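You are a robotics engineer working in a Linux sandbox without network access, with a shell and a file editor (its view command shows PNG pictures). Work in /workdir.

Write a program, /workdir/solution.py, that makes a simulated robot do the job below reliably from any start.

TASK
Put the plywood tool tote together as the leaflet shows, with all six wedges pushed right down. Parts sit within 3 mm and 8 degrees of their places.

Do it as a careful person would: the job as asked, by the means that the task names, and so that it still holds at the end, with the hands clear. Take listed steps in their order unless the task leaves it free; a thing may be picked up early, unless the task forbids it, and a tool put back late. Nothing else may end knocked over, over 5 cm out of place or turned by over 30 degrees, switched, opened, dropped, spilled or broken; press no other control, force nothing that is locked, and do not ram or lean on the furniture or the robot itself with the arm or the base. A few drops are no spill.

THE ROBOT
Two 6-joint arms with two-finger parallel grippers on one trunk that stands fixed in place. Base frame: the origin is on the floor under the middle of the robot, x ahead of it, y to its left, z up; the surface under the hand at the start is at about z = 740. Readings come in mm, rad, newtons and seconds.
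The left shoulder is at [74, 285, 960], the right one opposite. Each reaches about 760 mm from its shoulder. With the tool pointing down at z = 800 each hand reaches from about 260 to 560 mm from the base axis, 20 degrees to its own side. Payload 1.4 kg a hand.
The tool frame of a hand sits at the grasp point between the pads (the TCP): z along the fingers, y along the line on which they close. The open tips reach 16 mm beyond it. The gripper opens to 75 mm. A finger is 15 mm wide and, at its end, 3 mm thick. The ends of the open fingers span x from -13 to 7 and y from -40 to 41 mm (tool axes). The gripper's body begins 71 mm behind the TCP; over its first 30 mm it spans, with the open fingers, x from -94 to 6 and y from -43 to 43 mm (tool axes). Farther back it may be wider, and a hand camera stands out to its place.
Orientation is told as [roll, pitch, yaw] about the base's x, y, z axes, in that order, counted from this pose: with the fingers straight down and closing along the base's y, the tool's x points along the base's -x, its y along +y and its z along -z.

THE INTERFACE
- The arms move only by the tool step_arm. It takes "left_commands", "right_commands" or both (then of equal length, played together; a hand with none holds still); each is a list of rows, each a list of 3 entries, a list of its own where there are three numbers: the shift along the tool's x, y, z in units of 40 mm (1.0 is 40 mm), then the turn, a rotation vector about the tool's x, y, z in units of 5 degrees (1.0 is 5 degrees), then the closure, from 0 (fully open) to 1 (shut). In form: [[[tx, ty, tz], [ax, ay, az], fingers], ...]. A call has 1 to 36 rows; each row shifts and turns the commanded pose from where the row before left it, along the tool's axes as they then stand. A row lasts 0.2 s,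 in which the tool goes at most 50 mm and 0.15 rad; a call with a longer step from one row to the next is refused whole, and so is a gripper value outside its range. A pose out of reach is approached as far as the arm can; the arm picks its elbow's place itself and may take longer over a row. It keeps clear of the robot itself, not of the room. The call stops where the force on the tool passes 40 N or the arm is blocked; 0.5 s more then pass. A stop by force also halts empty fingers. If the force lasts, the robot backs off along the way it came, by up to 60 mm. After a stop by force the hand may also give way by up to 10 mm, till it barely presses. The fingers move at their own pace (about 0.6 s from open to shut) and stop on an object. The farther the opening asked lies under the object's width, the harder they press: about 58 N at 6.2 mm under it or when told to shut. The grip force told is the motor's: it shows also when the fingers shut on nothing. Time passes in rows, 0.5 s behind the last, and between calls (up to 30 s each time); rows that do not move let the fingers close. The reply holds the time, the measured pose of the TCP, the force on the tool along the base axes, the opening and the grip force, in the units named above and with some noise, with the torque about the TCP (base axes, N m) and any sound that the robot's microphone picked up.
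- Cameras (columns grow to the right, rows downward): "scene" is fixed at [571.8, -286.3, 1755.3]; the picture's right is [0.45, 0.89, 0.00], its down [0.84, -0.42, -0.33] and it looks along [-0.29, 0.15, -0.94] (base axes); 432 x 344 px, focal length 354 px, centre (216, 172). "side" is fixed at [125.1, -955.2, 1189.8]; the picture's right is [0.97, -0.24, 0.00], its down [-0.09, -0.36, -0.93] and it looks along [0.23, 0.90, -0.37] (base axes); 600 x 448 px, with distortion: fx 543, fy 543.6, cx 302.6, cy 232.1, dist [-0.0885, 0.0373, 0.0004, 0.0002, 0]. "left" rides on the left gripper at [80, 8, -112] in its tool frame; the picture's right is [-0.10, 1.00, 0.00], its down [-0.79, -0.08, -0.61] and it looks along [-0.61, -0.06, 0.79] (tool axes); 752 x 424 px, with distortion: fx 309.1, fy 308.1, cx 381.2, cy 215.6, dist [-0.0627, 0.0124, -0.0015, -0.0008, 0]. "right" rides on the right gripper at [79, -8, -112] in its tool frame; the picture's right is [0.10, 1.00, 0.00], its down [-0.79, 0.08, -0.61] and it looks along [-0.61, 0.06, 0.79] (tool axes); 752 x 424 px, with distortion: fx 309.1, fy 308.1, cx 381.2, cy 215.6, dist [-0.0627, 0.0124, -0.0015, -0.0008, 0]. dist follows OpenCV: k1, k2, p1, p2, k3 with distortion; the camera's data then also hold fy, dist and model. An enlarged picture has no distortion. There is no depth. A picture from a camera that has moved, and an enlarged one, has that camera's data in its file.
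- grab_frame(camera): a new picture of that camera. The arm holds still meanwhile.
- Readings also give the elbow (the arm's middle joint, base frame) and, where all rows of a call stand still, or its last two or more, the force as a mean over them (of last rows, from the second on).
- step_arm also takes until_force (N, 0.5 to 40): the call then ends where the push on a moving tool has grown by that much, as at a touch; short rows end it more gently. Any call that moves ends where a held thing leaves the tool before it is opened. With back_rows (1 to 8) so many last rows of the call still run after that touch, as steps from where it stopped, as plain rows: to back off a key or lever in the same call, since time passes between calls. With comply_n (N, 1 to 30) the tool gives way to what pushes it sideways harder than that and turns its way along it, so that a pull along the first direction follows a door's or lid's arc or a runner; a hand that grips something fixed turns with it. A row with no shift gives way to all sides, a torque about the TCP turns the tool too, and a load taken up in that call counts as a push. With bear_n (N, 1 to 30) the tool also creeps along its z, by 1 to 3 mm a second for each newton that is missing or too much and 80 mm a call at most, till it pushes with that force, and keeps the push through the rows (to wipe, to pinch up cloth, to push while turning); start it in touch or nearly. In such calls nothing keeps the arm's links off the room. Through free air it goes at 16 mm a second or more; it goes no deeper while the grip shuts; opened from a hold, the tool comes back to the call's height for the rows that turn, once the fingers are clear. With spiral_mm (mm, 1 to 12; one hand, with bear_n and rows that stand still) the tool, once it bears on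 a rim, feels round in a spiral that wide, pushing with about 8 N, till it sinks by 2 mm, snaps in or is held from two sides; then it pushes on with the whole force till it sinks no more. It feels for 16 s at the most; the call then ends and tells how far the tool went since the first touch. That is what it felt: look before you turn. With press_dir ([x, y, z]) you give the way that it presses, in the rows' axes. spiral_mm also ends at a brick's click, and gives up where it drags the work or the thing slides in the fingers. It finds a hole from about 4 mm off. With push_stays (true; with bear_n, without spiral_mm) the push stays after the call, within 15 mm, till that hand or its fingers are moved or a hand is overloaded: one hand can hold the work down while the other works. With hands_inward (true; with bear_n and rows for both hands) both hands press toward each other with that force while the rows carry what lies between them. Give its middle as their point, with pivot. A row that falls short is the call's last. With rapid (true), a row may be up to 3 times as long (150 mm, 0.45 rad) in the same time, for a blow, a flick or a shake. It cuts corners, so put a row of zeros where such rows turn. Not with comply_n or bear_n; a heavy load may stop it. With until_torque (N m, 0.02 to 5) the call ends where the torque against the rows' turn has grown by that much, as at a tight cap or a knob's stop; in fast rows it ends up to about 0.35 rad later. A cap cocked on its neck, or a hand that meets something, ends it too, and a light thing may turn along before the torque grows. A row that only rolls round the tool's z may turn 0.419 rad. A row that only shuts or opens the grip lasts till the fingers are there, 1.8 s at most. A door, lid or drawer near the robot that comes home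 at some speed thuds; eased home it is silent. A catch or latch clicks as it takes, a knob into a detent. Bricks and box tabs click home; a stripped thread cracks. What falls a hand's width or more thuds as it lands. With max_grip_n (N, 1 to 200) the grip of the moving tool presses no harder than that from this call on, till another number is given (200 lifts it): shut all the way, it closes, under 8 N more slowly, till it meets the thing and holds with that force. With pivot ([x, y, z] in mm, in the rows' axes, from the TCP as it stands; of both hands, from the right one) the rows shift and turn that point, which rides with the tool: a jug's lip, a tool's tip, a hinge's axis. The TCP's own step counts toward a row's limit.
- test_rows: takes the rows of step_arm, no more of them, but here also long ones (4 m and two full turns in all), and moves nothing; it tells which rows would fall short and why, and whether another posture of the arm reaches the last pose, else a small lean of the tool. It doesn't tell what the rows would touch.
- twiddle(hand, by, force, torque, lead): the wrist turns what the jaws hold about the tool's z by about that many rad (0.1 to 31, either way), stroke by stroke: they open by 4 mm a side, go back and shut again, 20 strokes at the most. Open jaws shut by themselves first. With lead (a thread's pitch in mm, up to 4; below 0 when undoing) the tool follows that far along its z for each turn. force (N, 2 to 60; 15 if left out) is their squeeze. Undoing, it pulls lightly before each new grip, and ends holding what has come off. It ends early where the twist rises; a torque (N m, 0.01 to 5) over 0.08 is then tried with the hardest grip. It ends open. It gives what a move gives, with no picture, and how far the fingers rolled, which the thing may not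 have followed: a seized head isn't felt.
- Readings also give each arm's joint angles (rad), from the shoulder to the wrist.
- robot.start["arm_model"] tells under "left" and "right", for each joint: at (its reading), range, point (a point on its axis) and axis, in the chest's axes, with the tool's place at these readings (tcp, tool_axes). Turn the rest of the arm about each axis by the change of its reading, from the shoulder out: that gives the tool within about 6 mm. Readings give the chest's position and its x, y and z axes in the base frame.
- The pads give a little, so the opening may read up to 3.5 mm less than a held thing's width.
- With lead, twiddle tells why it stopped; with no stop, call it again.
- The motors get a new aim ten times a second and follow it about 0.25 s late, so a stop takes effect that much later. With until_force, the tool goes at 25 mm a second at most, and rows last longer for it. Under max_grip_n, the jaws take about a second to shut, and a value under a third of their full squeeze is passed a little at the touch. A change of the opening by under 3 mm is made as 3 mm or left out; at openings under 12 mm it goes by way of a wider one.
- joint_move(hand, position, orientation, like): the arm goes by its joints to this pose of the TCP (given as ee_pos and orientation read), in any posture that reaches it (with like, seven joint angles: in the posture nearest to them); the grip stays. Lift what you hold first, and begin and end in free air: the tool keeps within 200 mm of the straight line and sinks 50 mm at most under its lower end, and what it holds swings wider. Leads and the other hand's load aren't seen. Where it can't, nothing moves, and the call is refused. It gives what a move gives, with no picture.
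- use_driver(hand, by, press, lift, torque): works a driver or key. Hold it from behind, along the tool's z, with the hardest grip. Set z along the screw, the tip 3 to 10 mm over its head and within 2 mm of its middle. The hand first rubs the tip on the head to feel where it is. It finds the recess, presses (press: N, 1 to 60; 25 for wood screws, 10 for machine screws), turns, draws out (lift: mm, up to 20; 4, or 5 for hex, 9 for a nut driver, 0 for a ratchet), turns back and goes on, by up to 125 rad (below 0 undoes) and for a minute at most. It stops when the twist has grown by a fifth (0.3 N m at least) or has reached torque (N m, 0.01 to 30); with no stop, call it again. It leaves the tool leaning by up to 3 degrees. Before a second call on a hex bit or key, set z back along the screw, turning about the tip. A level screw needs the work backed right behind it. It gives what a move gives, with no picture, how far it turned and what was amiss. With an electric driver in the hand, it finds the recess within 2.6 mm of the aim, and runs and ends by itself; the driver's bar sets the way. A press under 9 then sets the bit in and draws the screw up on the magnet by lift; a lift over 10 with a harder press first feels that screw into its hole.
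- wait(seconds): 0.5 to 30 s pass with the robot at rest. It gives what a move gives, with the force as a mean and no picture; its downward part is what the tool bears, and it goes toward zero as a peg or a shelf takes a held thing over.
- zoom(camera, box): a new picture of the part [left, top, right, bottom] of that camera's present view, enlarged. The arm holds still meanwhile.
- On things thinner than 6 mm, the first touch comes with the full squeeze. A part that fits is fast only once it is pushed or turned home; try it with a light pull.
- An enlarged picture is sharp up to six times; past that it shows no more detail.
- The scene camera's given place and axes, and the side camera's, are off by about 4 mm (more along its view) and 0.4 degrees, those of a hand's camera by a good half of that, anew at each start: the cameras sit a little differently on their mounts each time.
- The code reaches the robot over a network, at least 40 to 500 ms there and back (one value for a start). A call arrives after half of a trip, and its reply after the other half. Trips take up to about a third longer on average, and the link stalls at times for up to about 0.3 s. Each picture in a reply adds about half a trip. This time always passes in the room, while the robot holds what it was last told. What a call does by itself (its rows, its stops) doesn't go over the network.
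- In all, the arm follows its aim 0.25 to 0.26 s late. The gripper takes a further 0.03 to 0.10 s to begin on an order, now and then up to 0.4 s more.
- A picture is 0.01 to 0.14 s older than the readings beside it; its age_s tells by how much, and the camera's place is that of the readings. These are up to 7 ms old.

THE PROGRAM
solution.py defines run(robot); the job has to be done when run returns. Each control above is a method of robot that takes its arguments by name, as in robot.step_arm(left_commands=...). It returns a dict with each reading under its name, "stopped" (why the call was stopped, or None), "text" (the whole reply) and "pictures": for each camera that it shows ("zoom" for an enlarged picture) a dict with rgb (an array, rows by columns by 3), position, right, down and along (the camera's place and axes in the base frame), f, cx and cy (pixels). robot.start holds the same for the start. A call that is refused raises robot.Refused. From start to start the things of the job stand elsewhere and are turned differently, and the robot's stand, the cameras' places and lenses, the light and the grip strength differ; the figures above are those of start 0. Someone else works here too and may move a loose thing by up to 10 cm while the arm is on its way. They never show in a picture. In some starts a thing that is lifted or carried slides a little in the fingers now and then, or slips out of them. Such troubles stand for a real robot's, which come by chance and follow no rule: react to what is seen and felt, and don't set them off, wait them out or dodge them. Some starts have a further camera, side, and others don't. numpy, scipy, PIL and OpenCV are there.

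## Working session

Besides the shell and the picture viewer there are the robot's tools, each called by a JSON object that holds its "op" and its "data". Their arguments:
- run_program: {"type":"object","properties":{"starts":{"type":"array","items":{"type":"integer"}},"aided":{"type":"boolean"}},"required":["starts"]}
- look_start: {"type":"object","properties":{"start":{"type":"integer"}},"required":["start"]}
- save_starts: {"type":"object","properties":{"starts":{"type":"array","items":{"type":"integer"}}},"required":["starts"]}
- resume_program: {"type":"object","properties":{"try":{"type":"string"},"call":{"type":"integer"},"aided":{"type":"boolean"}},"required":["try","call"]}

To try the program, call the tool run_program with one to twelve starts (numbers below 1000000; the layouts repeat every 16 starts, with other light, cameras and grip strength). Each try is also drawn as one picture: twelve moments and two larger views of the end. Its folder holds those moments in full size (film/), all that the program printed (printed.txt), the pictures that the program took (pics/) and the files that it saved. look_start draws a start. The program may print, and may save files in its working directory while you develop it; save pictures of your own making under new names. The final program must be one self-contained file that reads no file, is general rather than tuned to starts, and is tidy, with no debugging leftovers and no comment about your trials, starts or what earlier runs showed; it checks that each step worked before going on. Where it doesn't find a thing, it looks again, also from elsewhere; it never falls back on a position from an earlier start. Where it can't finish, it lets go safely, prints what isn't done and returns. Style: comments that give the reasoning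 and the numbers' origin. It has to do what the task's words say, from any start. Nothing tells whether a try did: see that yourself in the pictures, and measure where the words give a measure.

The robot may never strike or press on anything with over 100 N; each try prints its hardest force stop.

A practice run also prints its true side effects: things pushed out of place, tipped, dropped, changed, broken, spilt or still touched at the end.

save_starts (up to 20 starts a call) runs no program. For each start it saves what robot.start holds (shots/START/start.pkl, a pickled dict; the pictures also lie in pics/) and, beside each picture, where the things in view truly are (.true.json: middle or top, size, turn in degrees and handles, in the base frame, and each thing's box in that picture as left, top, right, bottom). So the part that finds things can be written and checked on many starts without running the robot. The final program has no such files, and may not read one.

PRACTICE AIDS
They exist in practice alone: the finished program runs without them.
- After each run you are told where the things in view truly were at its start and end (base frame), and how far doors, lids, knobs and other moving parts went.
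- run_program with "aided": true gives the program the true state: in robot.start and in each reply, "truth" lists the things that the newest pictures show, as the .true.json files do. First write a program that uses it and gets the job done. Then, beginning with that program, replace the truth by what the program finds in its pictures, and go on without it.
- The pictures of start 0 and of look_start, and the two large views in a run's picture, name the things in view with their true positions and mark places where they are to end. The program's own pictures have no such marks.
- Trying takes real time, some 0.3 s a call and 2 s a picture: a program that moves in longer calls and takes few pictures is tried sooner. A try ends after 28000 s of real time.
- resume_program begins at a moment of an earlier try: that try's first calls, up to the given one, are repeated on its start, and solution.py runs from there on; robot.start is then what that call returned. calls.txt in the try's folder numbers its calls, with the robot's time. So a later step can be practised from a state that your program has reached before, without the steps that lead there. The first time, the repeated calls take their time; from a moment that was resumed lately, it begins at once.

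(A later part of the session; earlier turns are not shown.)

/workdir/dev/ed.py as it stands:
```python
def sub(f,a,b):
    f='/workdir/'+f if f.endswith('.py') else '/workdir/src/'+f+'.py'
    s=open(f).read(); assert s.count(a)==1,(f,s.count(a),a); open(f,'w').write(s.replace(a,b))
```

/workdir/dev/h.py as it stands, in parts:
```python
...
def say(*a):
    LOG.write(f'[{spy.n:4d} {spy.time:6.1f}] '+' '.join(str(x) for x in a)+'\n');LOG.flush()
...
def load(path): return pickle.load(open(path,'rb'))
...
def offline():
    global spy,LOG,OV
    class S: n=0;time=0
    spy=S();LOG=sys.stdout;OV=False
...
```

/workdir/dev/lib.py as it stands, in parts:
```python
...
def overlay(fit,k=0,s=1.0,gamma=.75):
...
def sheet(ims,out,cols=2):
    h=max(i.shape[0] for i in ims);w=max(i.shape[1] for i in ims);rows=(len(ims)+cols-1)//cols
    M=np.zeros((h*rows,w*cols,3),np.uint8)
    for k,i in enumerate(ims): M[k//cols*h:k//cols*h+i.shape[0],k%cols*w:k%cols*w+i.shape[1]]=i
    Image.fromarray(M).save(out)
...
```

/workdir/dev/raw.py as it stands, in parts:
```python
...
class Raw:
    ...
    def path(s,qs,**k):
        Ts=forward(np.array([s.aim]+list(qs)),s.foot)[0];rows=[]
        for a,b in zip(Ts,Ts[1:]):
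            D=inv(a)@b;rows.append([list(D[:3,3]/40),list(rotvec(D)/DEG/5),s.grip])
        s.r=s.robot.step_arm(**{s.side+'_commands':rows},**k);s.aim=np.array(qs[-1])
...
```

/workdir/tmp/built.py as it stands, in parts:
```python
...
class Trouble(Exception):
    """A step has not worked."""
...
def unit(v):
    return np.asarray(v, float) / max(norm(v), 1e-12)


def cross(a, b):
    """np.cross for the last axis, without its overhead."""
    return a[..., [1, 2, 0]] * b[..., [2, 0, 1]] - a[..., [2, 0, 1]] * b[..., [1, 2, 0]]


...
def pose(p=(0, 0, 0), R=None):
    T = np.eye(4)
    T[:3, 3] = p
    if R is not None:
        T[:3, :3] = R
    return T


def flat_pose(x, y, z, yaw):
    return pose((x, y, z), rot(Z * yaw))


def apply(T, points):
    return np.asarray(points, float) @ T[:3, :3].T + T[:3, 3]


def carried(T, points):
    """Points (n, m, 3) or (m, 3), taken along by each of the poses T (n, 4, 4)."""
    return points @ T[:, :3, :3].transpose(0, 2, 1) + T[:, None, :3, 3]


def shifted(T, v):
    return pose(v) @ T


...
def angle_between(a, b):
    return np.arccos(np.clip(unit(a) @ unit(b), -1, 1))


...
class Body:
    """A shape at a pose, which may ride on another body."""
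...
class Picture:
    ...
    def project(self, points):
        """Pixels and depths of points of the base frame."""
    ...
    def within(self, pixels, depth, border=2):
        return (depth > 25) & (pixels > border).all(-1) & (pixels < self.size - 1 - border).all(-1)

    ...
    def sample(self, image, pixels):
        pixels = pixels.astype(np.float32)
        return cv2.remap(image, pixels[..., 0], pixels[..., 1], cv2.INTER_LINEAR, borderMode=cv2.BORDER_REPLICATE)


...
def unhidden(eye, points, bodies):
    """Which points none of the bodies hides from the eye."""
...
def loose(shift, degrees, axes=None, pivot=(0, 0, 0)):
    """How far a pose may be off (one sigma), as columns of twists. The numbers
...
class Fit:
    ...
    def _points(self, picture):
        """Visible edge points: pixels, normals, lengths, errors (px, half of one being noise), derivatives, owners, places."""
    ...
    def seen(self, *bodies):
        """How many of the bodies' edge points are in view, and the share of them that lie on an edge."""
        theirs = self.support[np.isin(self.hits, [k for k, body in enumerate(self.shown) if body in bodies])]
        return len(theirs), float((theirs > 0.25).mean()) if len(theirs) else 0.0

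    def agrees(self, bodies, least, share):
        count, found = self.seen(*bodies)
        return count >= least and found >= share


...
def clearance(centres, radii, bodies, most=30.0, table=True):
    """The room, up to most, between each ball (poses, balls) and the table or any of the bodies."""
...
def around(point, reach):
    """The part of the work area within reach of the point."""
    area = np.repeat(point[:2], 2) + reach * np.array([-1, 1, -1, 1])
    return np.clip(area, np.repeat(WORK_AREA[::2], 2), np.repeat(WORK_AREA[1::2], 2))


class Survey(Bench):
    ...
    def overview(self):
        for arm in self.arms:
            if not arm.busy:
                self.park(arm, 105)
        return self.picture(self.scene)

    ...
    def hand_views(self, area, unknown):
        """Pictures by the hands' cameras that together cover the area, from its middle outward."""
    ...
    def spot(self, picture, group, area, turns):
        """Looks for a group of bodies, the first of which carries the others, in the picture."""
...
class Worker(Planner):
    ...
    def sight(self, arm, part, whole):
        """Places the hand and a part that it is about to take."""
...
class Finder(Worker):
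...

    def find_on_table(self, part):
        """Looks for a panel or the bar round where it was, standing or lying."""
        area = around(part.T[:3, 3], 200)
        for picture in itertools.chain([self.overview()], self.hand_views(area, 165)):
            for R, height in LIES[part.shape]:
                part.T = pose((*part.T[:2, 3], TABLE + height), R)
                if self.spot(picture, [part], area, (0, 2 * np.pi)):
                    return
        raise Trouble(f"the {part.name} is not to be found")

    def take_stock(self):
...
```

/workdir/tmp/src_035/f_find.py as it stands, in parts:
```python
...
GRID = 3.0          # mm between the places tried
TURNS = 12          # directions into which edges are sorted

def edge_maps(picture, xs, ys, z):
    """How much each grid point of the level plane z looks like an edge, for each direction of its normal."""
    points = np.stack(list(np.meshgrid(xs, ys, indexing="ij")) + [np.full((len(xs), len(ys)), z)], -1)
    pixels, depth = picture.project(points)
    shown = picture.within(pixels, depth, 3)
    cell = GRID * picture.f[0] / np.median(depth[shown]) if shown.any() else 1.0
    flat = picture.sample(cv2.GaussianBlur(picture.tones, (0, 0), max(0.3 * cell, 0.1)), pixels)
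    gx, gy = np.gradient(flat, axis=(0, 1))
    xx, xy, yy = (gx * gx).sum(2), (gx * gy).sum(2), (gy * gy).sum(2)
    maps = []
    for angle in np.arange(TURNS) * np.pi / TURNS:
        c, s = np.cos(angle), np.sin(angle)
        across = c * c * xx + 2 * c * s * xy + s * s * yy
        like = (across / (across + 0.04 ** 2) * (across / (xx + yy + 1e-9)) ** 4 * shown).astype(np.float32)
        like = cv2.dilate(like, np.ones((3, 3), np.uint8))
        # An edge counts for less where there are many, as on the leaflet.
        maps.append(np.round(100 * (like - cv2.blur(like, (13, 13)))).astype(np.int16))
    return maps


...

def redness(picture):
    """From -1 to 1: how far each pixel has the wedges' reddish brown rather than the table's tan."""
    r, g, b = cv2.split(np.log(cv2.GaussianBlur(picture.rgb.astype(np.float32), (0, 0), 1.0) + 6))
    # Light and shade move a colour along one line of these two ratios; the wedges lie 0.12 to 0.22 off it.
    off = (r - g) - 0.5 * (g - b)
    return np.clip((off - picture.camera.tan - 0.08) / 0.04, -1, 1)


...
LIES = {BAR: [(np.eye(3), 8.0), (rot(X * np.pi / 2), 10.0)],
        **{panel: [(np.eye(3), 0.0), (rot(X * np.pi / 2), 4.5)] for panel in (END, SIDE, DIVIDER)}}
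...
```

```bash
cd /workdir/dev; for r in 034_start17 034_start31 036_start56; do echo $r; grep -n -e TROUBLE -e DROP -e FOUND -e LOST ../runs/$r/log.txt | head -8 | cut -c1-140; ls ../runs/$r/ck_* | xargs -n1 basename | tr '\n' ' '; echo; done; cat > t59.py <<'E'
from h import *
offline()
for r,a,b in (('034_start17',0,9999),('034_start31',167,205),('036_start56',163,245)):
    out=[]
    for f in sorted(glob.glob(f'/workdir/runs/{r}/p0*.pkl')):
        n=int(f[-8:-4])
        if a<=n<=b and (r!='034_start17' or n>int(sys.argv[1])):
            job,p,x,k=load(f);out.append(f'{n}{p.camera.name[0]}{"z" if len(x)>1 else ""}')
    print(r,' '.join(out))
E
python t59.py 300
```

```text
034_start17
250:[ 298  444.2] LOST wedge [266.   3. 776.]
252:[ 303  453.0] FOUND wedge [269.   2. 768.] [0. 0. 1.]
389:[ 468  721.4] DEV DROP [415. 221. 906.]
391:[ 470  723.4] TROUBLE dev drop
402:[ 495  746.6] TROUBLE the side is not to be found
413:[ 520  764.6] TROUBLE the side is not to be found
424:[ 545  782.1] TROUBLE the side is not to be found
ck_111.pkl ck_122.pkl ck_134.pkl ck_144.pkl ck_173.pkl ck_182.pkl ck_20.pkl ck_210.pkl ck_220.pkl ck_248.pkl ck_259.pkl ck_286.pkl ck_303.pkl ck_314.pkl ck_32.pkl ck_342.pkl ck_354.pkl ck_377.pkl ck_387.pkl ck_410.pkl ck_420.pkl ck_455.pkl ck_466.pkl ck_470.pkl ck_49.pkl ck_495.pkl ck_520.pkl ck_59.pkl ck_79.pkl ck_90.pkl 
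034_start31
140:[ 166  249.3] TROUBLE the end has slipped out
143:[ 168  250.7] TROUBLE stopped in row 1 (left hand): the held thing left the tool; the commanded pose is now the measured one
154:[ 204  282.0] TROUBLE the end is not to be found
167:[ 261  340.0] TROUBLE the end is not to be found
ck_111.pkl ck_121.pkl ck_151.pkl ck_165.pkl ck_166.pkl ck_168.pkl ck_19.pkl ck_204.pkl ck_31.pkl ck_52.pkl ck_62.pkl ck_74.pkl ck_84.pkl 
036_start56
125:[ 163  244.6] TROUBLE stopped in row 5 (right hand): the held thing left the tool; the commanded pose is now the measured one
134:[ 178  256.5] LOST wedge [ 375. -232.  768.]
141:[ 207  299.8] TROUBLE the end is not to be found
155:[ 243  350.7] FOUND end [ 476. -196.  740.] [0. 0. 1.]
158:[ 251  364.2] FOUND wedge [390.  37. 761.] [0. 0. 1.]
192:[ 282  408.9] TROUBLE the wedge hasn't stayed where it was put
200:[ 291  418.6] LOST end [ 478. -192.  740.]
212:[ 318  456.0] TROUBLE a wedge is not to be found
ck_110.pkl ck_143.pkl ck_156.pkl ck_163.pkl ck_19.pkl ck_207.pkl ck_251.pkl ck_262.pkl ck_282.pkl ck_31.pkl ck_318.pkl ck_353.pkl ck_43.pkl ck_51.pkl ck_61.pkl ck_77.pkl ck_99.pkl 
034_start17 302l 303lz 306l 307lz 309lz 311lz 314lz 316l 317lz 320r 321l 322lz 323rz 327lz 328rz 330lz 331rz 333lz 334rz 340l 341lz 342rz 346r 347rz 349rz 351rz 354rz 356r 357rz 360l 361r 362rz 363lz 365rz 366lz 368rz 369lz 371rz 372lz 376rz 377lz 379r 380rz 382rz 384rz 387rz 389r 390rz 393l 394r 395rz 396lz 398rz 399lz 401rz 402lz 404rz 405lz 409rz 410lz 413r 415r 417r 420r 423r 426l 427r 428lz 432r 433lz 435r 436lz 438r 439lz 443r 444lz 446r 447lz 449r 450lz 454r 455lz 458l 460l 463l 466l 473s 474sz 475sz 476sz 477sz 478sz 479s 482l 483lz 484lz 486l 487lz 488lz 490l 491lz 492lz 493lz 495l 497s 498sz 499sz 500sz 501sz 502sz 503s 505l 506lz 508l 510l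 511lz 512lz 513lz 514lz 516l 517lz 518lz 519lz 520lz 522s 523sz 524sz 525sz 526sz 527sz 528s 530l 531lz 532lz 534l 536l 537lz 538lz 539lz 541l 542lz 543lz 544lz 545lz
034_start31 171s 172sz 173sz 174sz 175sz 176sz 177s 178sz 179sz 180sz 181sz 182sz 185l 186lz 187lz 188lz 190l 191lz 192lz 193lz 194lz 195lz 197l 198lz 199lz 200lz 201lz 203l 204lz
036_start56 167s 168sz 169sz 170sz 171sz 172sz 173sz 174sz 175sz 176sz 177sz 178sz 179sz 182r 183rz 186l 187lz 190s 191sz 192sz 194r 195rz 196rz 197rz 199r 200rz 201rz 203r 205r 206rz 207rz 209s 210sz 211sz 212sz 213sz 214sz 215sz 217r 218rz 221l 222lz 225s 226sz 227sz 229r 230rz 231rz 232rz 233rz 234rz 236r 237rz 239r 240rz 242r 243rz 245s
```

```bash
cd /workdir/dev; cat > t60.py <<'E'
from h import *
offline()
ims=[]
for r,ns in (('034_start17',(473,474,482)),('034_start31',(171,172,185)),('036_start56',(167,172,194))):
    for n in ns:
        job,p,x,k=load(f'/workdir/runs/{r}/p{n:04d}.pkl')
        im=p.rgb
        s=420/im.shape[0];ims.append(cv2.resize(im,None,fx=s,fy=s,interpolation=cv2.INTER_CUBIC)[:,:640])
sheet(ims,'../tmp/m.png',3)
E
python t60.py
```

```text
(no output)
```

View /workdir/tmp/m.png

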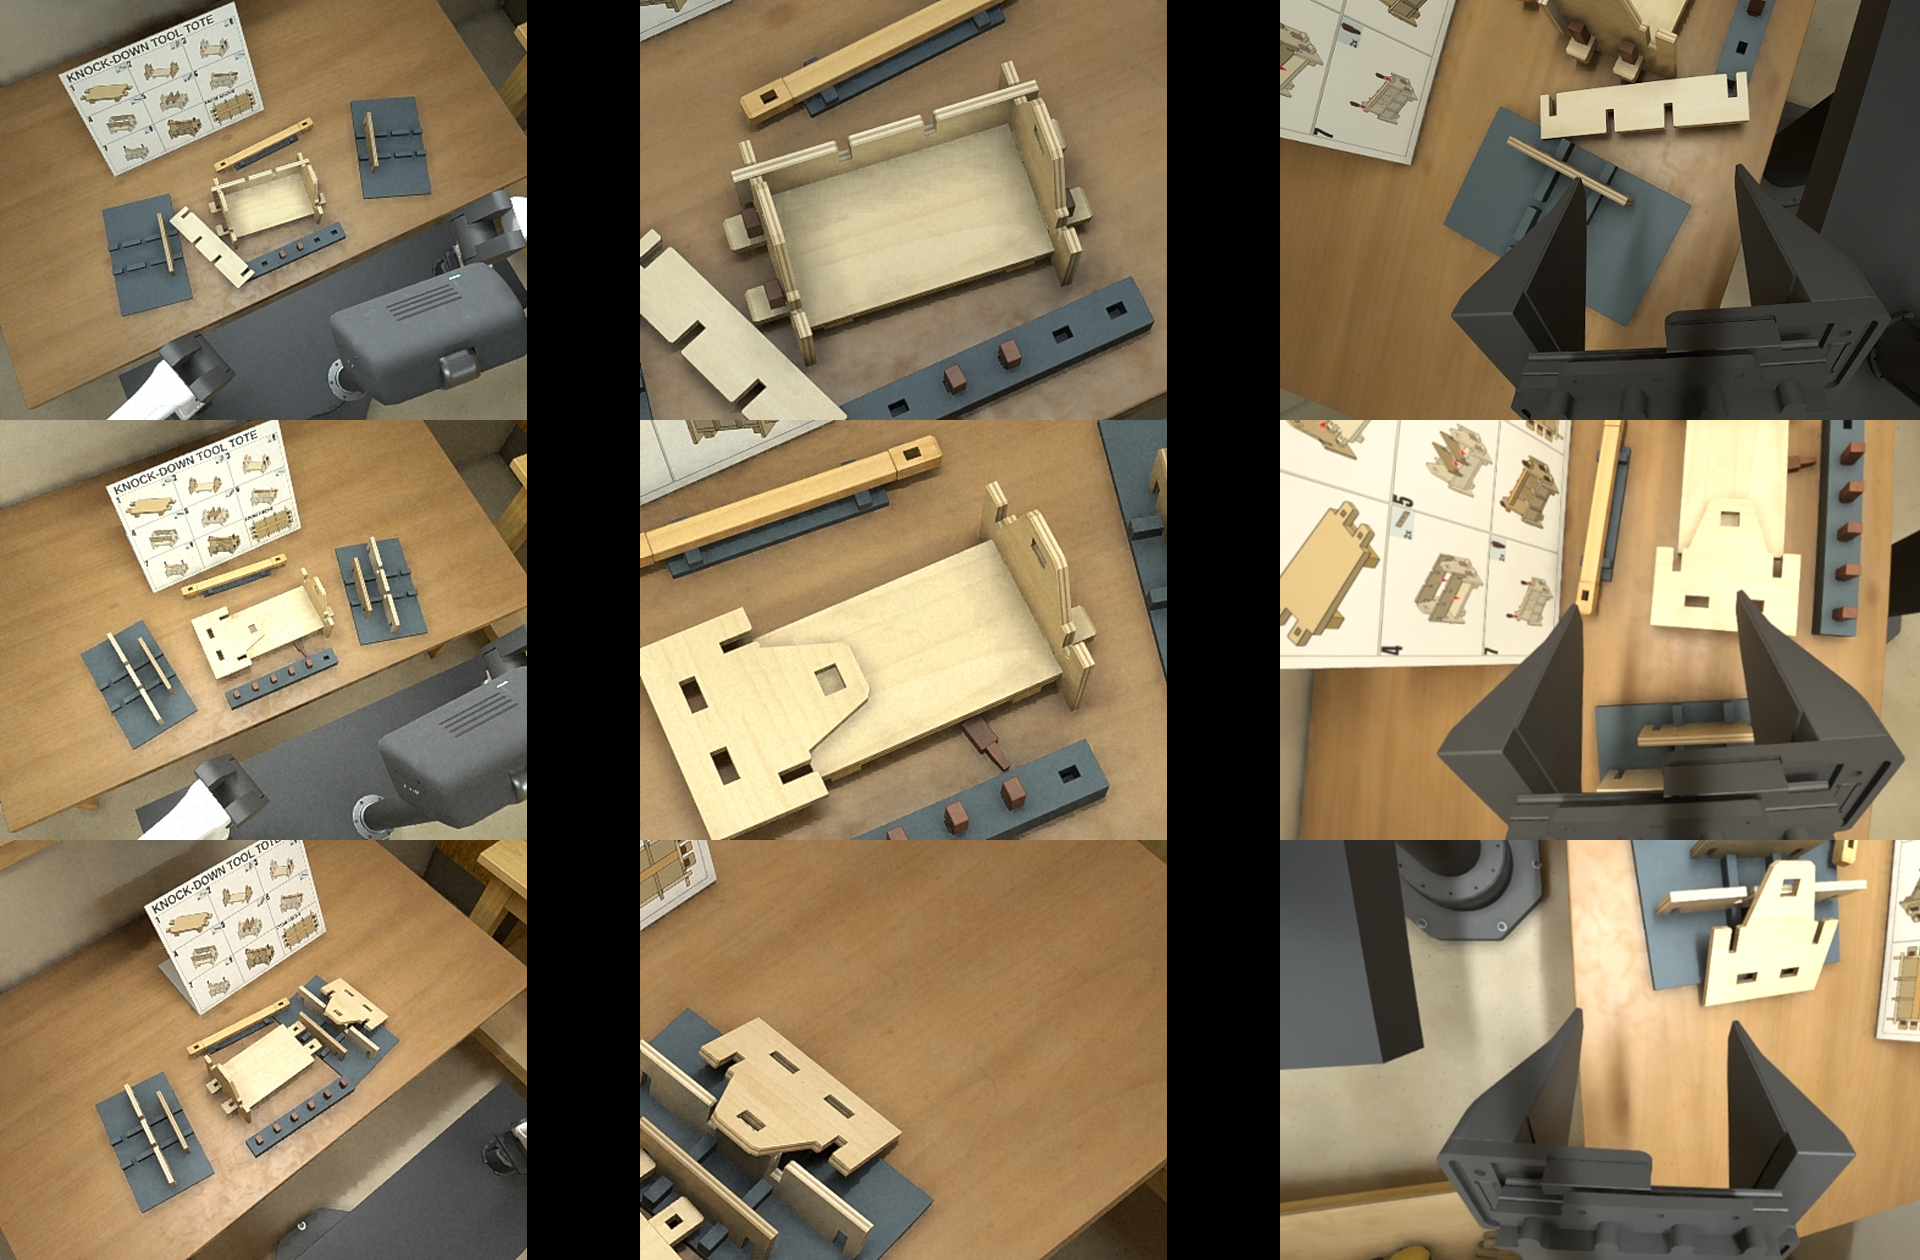

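```bash
cd /workdir; cat > tmp/e4.py <<'E'
import sys;sys.path.insert(0,'/workdir/dev')
from ed import sub
s=open('/workdir/src/f_find.py').read()
a=s.index('def edge_maps');b=s.index('def redness')
s=s[:a]+'''def edge_maps(picture, plane, xs, ys, known=None):
    """How much each grid point of the plane looks like an edge, for each direction of its normal.
    Known marks the pixels that don't count."""
    points = apply(plane, np.stack(list(np.meshgrid(xs, ys, indexing="ij")) + [np.zeros((len(xs), len(ys)))], -1))
    pixels, depth = picture.project(points)
    shown = picture.within(pixels, depth, 3)
    cell = GRID * picture.f[0] / np.median(depth[shown]) if shown.any() else 1.0
    shown &= known is None or picture.sample(known, pixels) == 0
    flat = picture.sample(cv2.GaussianBlur(picture.tones, (0, 0), max(0.3 * cell, 0.1)), pixels)
    gx, gy = np.gradient(flat, axis=(0, 1))
    xx, xy, yy = (gx * gx).sum(2), (gx * gy).sum(2), (gy * gy).sum(2)
    maps = []
    for angle in np.arange(TURNS) * np.pi / TURNS:
        c, s = np.cos(angle), np.sin(angle)
        across = c * c * xx + 2 * c * s * xy + s * s * yy
        like = (across / (across + 0.04 ** 2) * (across / (xx + yy + 1e-9)) ** 4 * shown).astype(np.float32)
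        like = cv2.dilate(like, np.ones((3, 3), np.uint8))
        # An edge counts for less where there are many, as on the leaflet.
        maps.append(np.round(100 * (like - cv2.blur(like, (13, 13)))).astype(np.int16))
    return maps


def best_matches(picture, planes, area, outlines, keep, known=None):
    """Tries each outline at each grid point of the area (x0, x1, y0, y1), and gives the best as number and place.
    An outline's rows are a point's x and y, its edge's direction, and the number of the plane that it lies in."""
    rim = int(np.abs(outlines[..., :2]).max() / GRID) + 2
    xs, ys = (np.arange(a - rim * GRID, b + rim * GRID, GRID) for a, b in (area[:2], area[2:]))
    maps = [layer for plane in planes for layer in edge_maps(picture, plane, xs, ys, known)]
    cells = np.round(outlines[..., :2] / GRID) + rim
    layers = np.round((outlines[..., 2] / np.pi + 0.5) * TURNS) % TURNS + TURNS * outlines[..., 3]
    nx, ny = len(xs) - 2 * rim, len(ys) - 2 * rim
    best, which = np.full((nx, ny), -10 ** 4, np.int16), np.zeros((nx, ny), int)
    for number, rows in enumerate(np.dstack([cells, layers]).astype(int).tolist()):
        total = np.zeros((nx, ny), np.int16)
        for i, j, k in rows:
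            total += maps[k][i:i + nx, j:j + ny]
        which[total > best] = number
        best = np.maximum(best, total)
    matches = []
    for _ in range(keep):
        i, j = np.unravel_index(best.argmax(), best.shape)
        matches.append((which[i, j], np.array([xs[i + rim], ys[j + rim], 0])))
        best[max(i - 3, 0):i + 4, max(j - 3, 0):j + 4] = -10 ** 4
    return matches


def likely_places(picture, members, area, turns, keep):
    """The best poses on the table, within the area and between two turns, for shapes at poses relative to one another."""
    bodies = [Body("", shape, T) for shape, T in members]
    rows = []
    for body in bodies:
        T, e = body.T, body.shape.edge
        e = np.hstack([apply(T, e[:, :3])] + [e[:, k:k + 3] @ T[:3, :3].T for k in (3, 6, 9)])
        rows.append(e[(np.abs(e[:, 5]) < 0.01) & (np.maximum(e[:, 8], e[:, 11]) > 0.4)])
    rows = np.vstack(rows)
    rows = rows[unhidden(3000 * Z, rows[:, :3], bodies)]
    levels, counts = np.unique(rows[:, 2].round(), return_counts=True)
    levels = levels[counts >= 0.04 * len(rows)]
    rows = rows[np.isin(rows[:, 2].round(), levels)]
    rows = rows[np.random.default_rng(0).permutation(len(rows))[:110]]
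    yaws = np.arange(*turns, 2 * GRID / norm(rows[:, :2], axis=1).max())
    outlines = np.array([np.c_[rows[:, :3] @ rot(Z * yaw)[:2].T, np.arctan2(rows[:, 4], rows[:, 3]) + yaw,
                               np.searchsorted(levels, rows[:, 2].round())] for yaw in yaws])
    planes = [pose((TABLE + z) * Z) for z in levels]
    return [flat_pose(x, y, TABLE, yaws[k]) for k, (x, y, _) in best_matches(picture, planes, area, outlines, keep)]


def turn_onto(a, b):
    """The least turn that takes direction a to direction b."""
    return rot(unit(cross(a, b)) * angle_between(a, b))


def slanted_places(picture, shape, point, reach, known, keep=10):
    """The best poses within reach of the point for a part whose face is turned by up to 66 degrees from the camera.
    The face's outline is sought in a plane square to the line of sight. It hardly tells which way the
    face slants, so each pose comes with its mirror image in that plane."""
    eye = picture.camera.T[:3, 3]
    plane, far = pose(point, turn_onto(Z, eye - point)), norm(eye - point)
    e = shape.edge[np.maximum(shape.edge[:, 7], shape.edge[:, 10]) > 0.99]
    e = e[np.random.default_rng(0).permutation(len(e))[:70]]
    count = np.arange(120)      # slants that are spread evenly, as on a sunflower
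    slants = np.arccos(1 - 0.6 * count / len(count))[:, None] * np.c_[np.cos(2.4 * count), np.sin(2.4 * count), 0 * count]
    spins = np.array([rot(Z * spin) @ rot(X * np.pi / 2) for spin in np.arange(0, 2 * np.pi, 2.5 * GRID / shape.radius)])
    turns = (Rotation.from_rotvec(slants).as_matrix()[:, None] @ spins).reshape(-1, 3, 3)
    points, along = ((rows @ turns.transpose(0, 2, 1)) for rows in (e[:, :3] - shape.middle, e[:, 3:6]))
    outlines = np.dstack([points[..., :2] * far / (far - points[..., 2:]), np.arctan2(along[..., 1], along[..., 0]), 0 * along[..., 0]])
    places = []
    for k, place in best_matches(picture, [plane], reach * np.array([-1, 1, -1, 1]), outlines, keep, known):
        middle = apply(plane, place)
        for turn in (turns[k], turns[k] * np.outer((1, 1, -1), (1, -1, 1))):
            R = turn_onto(eye - point, eye - middle) @ plane[:3, :3] @ turn
            places.append(pose(middle - R @ shape.middle, R))
    return places


'''+s[b:]
open('/workdir/src/f_find.py','w').write(s)
sub('k_job','''    def find_on_table(self, part):
        """Looks for a panel or the bar round where it was, standing or lying."""
        area = around(part.T[:3, 3], 200)
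        for picture in itertools.chain([self.overview()], self.hand_views(area, 165)):
            for R, height in LIES[part.shape]:
                part.T = pose((*part.T[:2, 3], TABLE + height), R)
                if self.spot(picture, [part], area, (0, 2 * np.pi)):
                    return
        raise Trouble(f"the {part.name} is not to be found")
''','''    def resting(self, shape, T, eye):
        """The pose T, brought along the line of sight from the eye till it first touches something."""
        ray = unit(apply(T, shape.middle) - eye)
        poses = np.array([shifted(T, mm * ray) for mm in range(-180, 120, 3)])
        room = clearance(carried(poses, shape.outline), np.zeros(len(shape.outline)), self.things).min(1)
        return poses[(room < 0).argmax()]

    def fallen_poses(self, picture, part, point, reach):
        """The poses near the point at which the picture shows the part, at any slant, the best first."""
        eye, hiders = picture.camera.T[:3, 3], self.hiders()
        known = np.zeros(picture.size[::-1], np.uint8)
        pixels, _, span = Fit([picture], self.things, hiders, {}, 0)._points(picture)[:3]
        cv2.polylines(known, np.stack([pixels - span / 2, pixels + span / 2], 1).round().astype(np.int32), False, 1,
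                      max(round(2 * GRID * picture.f[0] / norm(point - eye)), 1))
        found = []
        for T in slanted_places(picture, part.shape, point, reach, known):
            for roll in [0, np.pi / 2][:1 + (part.shape is BAR)]:
                part.T = self.resting(part.shape, T @ pose(R=rot(X * roll)), eye)
                for share in (1, 0.4):
                    middle = apply(part.T, part.shape.middle)
                    basis = loose((3, 3, 15), (7, 7, 2), turn_onto(Z, eye - middle), middle - part.T[:3, 3])
                    fit = Fit([picture], [part], hiders + [part], {part: share * basis}, 2)
                say("    cand", apply(part.T, part.shape.middle).round(), part.T[:3, 1].round(2), fit.seen(part), round(fit.score))
                found += [(fit.score, part.T)] if fit.agrees([part], 60, 0.55) else []
        return [T for _, T in sorted(found, key=lambda f: -f[0])]
''')
E
python tmp/e4.py; cd dev; cat > t61.py <<'E'
from h import *
offline()
cases=[('034_start17',473),('034_start31',171),('036_start56',190),('034_start17',482),('034_start31',185),('036_start56',194)]
ims=[]
for r,n in [cases[int(a)] for a in sys.argv[1:]]:
    job,p,x,k=load(f'/workdir/runs/{r}/p{n:04d}.pkl');part=job.missing[0];t0=time.time()
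    last=load(sorted(f for f in glob.glob(f'/workdir/runs/{r}/ck_*.pkl') if int(f.split('_')[-1][:-4])==({'034_start17':470,'034_start31':168,'036_start56':163}[r]))[0])
    pp=([a.held for a in last.arms if a.held]+last.missing)[0]
    point=np.r_[apply(pp.T,pp.shape.middle)[:2],TABLE+40];print(r,part.name,point)
    T=job.fallen_poses(p,part,point,180);print(len(T),time.time()-t0)
    if T:
        part.T=T[0];f=Fit([p],[part],job.hiders()+[part],{},0);ims.append(overlay(f,0,420/p.size[1]))
sheet(ims,'../tmp/m.png',3)
E
python t61.py 0 1 2 | cut -c15-100
```

```text
de [415.6  219.16 780.  ]
    cand [358. 145. 768.] [ 0.1  -0.03  0.99] (193, 1.0) 70
    cand [349. 145. 807.] [-0.56  0.12  0.82] (173, 0.8901734104046243) 52
    cand [390. 161. 804.] [0.61 0.2  0.77] (178, 0.7865168539325843) 47
    cand [374. 161. 847.] [-0.91 -0.18  0.36] (197, 0.6243654822335025) 43
    cand [362. 155. 846.] [-0.89 -0.37  0.27] (144, 0.5902777777777778) 29
    cand [373. 155. 807.] [0.6  0.35 0.72] (140, 0.6285714285714286) 30
    cand [380. 304. 853.] [0.13 0.68 0.72] (193, 0.6321243523316062) 39
    cand [368. 297. 910.] [-0.43 -0.83  0.35] (190, 0.6210526315789474) 39
    cand [301. 128. 804.] [0.61 0.14 0.78] (201, 0.7164179104477612) 49
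    cand [290. 130. 854.] [-0.91 -0.11  0.39] (177, 0.711864406779661) 44
    cand [400. 167. 821.] [-0.69 -0.28  0.67] (193, 0.6062176165803109) 41
    cand [415. 168. 783.] [0.13 0.26 0.96] (193, 0.6113989637305699) 43
    cand [312. 131. 801.] [0.57 0.14 0.81] (206, 0.7330097087378641) 52
    cand [297. 135. 867.] [-0.9  -0.11  0.41] (189, 0.6349206349206349) 43
    cand [409. 175. 841.] [0.74 0.36 0.57] (63, 0.5396825396825397) 11
    cand [402. 175. 863.] [-0.95 -0.31  0.08] (72, 0.4583333333333333) 10
    cand [334. 142. 815.] [-0.12 -0.18  0.98] (183, 0.7923497267759563) 50
    cand [350. 142. 773.] [-0.16  0.2   0.97] (187, 0.9037433155080213) 59
    cand [420. 177. 848.] [-0.91 -0.37  0.21] (121, 0.45454545454545453) 18
    cand [405. 179. 888.] [0.63 0.37 0.68] (112, 0.4642857142857143) 18
713379
d [444.92 149.85 780.  ]
    cand [440. 107. 798.] [-0.27  0.23  0.94] (204, 0.7156862745098039) 48
    cand [453. 106. 773.] [-0.59  0.    0.81] (177, 0.8813559322033898) 51
    cand [446. 109. 821.] [-0.83  0.24  0.51] (204, 0.5049019607843137) 34
    cand [448. 106. 788.] [-0.    0.01  1.  ] (229, 0.9388646288209607) 71
    cand [432. 115. 819.] [-0.45 -0.44  0.78] (214, 0.6635514018691588) 39
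    cand [458. 109. 759.] [-0.15  0.53  0.83] (204, 0.6715686274509803) 41
    cand [456. 109. 830.] [-0.94  0.26  0.22] (209, 0.45454545454545453) 31
    cand [456. 109. 812.] [ 0.53 -0.18  0.83] (230, 0.5130434782608696) 40
    cand [431. 107. 796.] [ 0.39 -0.01  0.92] (232, 0.6163793103448276) 50
    cand [417. 108. 836.] [-0.86  0.05  0.5 ] (205, 0.43414634146341463) 33
    cand [352. 150. 835.] [-0.08  0.89  0.45] (199, 0.3768844221105528) 25
    cand [331. 154. 857.] [-0.19 -0.86  0.47] (173, 0.3179190751445087) 19
    cand [424.  98. 846.] [-0.47  0.72  0.51] (251, 0.4342629482071713) 33
    cand [434.  92. 816.] [ 0.05 -0.73  0.68] (203, 0.47783251231527096) 30
    cand [462. 317. 845.] [-0.12  0.84  0.53] (196, 0.5510204081632653) 34
    cand [461. 317. 850.] [-0.25 -0.89  0.38] (228, 0.5657894736842105) 40
    cand [430. 181. 818.] [-0.2 -0.9  0.4] (182, 0.3131868131868132) 19
    cand [440. 182. 796.] [-0.23  0.87  0.44] (220, 0.35454545454545455) 26
    cand [369. 133. 838.] [-0.09  0.8   0.59] (219, 0.3470319634703196) 24
    cand [376. 130. 818.] [-0.33 -0.65  0.69] (238, 0.31092436974789917) 22
54541
d [ 531.79 -241.18  780.  ]
    cand [ 516. -323.  789.] [ 0.05 -0.45  0.89] (235, 0.8936170212765957) 73
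    cand [ 497. -290.  863.] [-0.31  0.95 -0.  ] (200, 0.555) 37
    cand [ 494. -285.  832.] [-0.14 -0.28  0.95] (234, 0.6153846153846154) 40
    cand [ 496. -290.  826.] [-0.23  0.92  0.31] (198, 0.42424242424242425) 29
    cand [ 506. -318.  820.] [-0.36  0.93 -0.08] (188, 0.5531914893617021) 35
    cand [ 516. -323.  788.] [ 0.05 -0.45  0.89] (235, 0.8893617021276595) 73
    cand [ 510. -295.  808.] [ 0.09 -0.21  0.97] (238, 0.6302521008403361) 45
    cand [ 499. -279.  848.] [-0.57  0.81  0.15] (231, 0.48484848484848486) 34
    cand [ 514. -266.  859.] [-0.2   0.67  0.72] (205, 0.43414634146341463) 26
    cand [ 523. -277.  836.] [-0.35  0.14  0.93] (202, 0.5099009900990099) 30
    cand [ 487. -276.  835.] [-0.31 -0.16  0.94] (219, 0.5616438356164384) 35
    cand [ 481. -265.  836.] [0.09 0.72 0.69] (216, 0.48148148148148145) 32
    cand [ 570. -160.  864.] [-0.91  0.34 -0.25] (112, 0.49107142857142855) 16
    cand [ 580. -166.  847.] [ 0.58 -0.12  0.81] (212, 0.5424528301886793) 32
    cand [ 517. -296.  863.] [-0.3   0.95  0.02] (221, 0.43891402714932126) 33
    cand [ 553. -342.  779.] [-0.07 -0.48  0.87] (193, 0.48186528497409326) 30
    cand [ 476. -291.  834.] [-0.52 -0.59  0.61] (218, 0.4541284403669725) 30
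    cand [ 472. -286.  845.] [0.28 0.96 0.02] (211, 0.3791469194312796) 26
    cand [ 484. -305.  861.] [-0.36  0.93 -0.02] (208, 0.40865384615384615) 24
    cand [ 508. -339.  789.] [ 0.1  -0.57  0.82] (218, 0.44036697247706424) 27
008545
```

```bash
cd /workdir && wc -l src/*.py && cat dev/cfg.py && ls runs | tail -20
```

```text
    90 src/a_base.py
   162 src/b_shapes.py
   256 src/c_fit.py
    66 src/d_kin.py
   366 src/e_arm.py
   206 src/f_find.py
   269 src/g_bench.py
   207 src/h_survey.py
   453 src/i_plan.py
   419 src/j_work.py
   345 src/k_job.py
  2839 total
OV='keep'
TROUBLES=10
031_start13
031_start2
031_start4
032_start0
033_start16
033_start18
033_start24
033_start30
034_start17
034_start22
034_start25
034_start31
035_start34
035_start40
035_start42
035_start44
036_start43
036_start50
036_start56
036_start58
```

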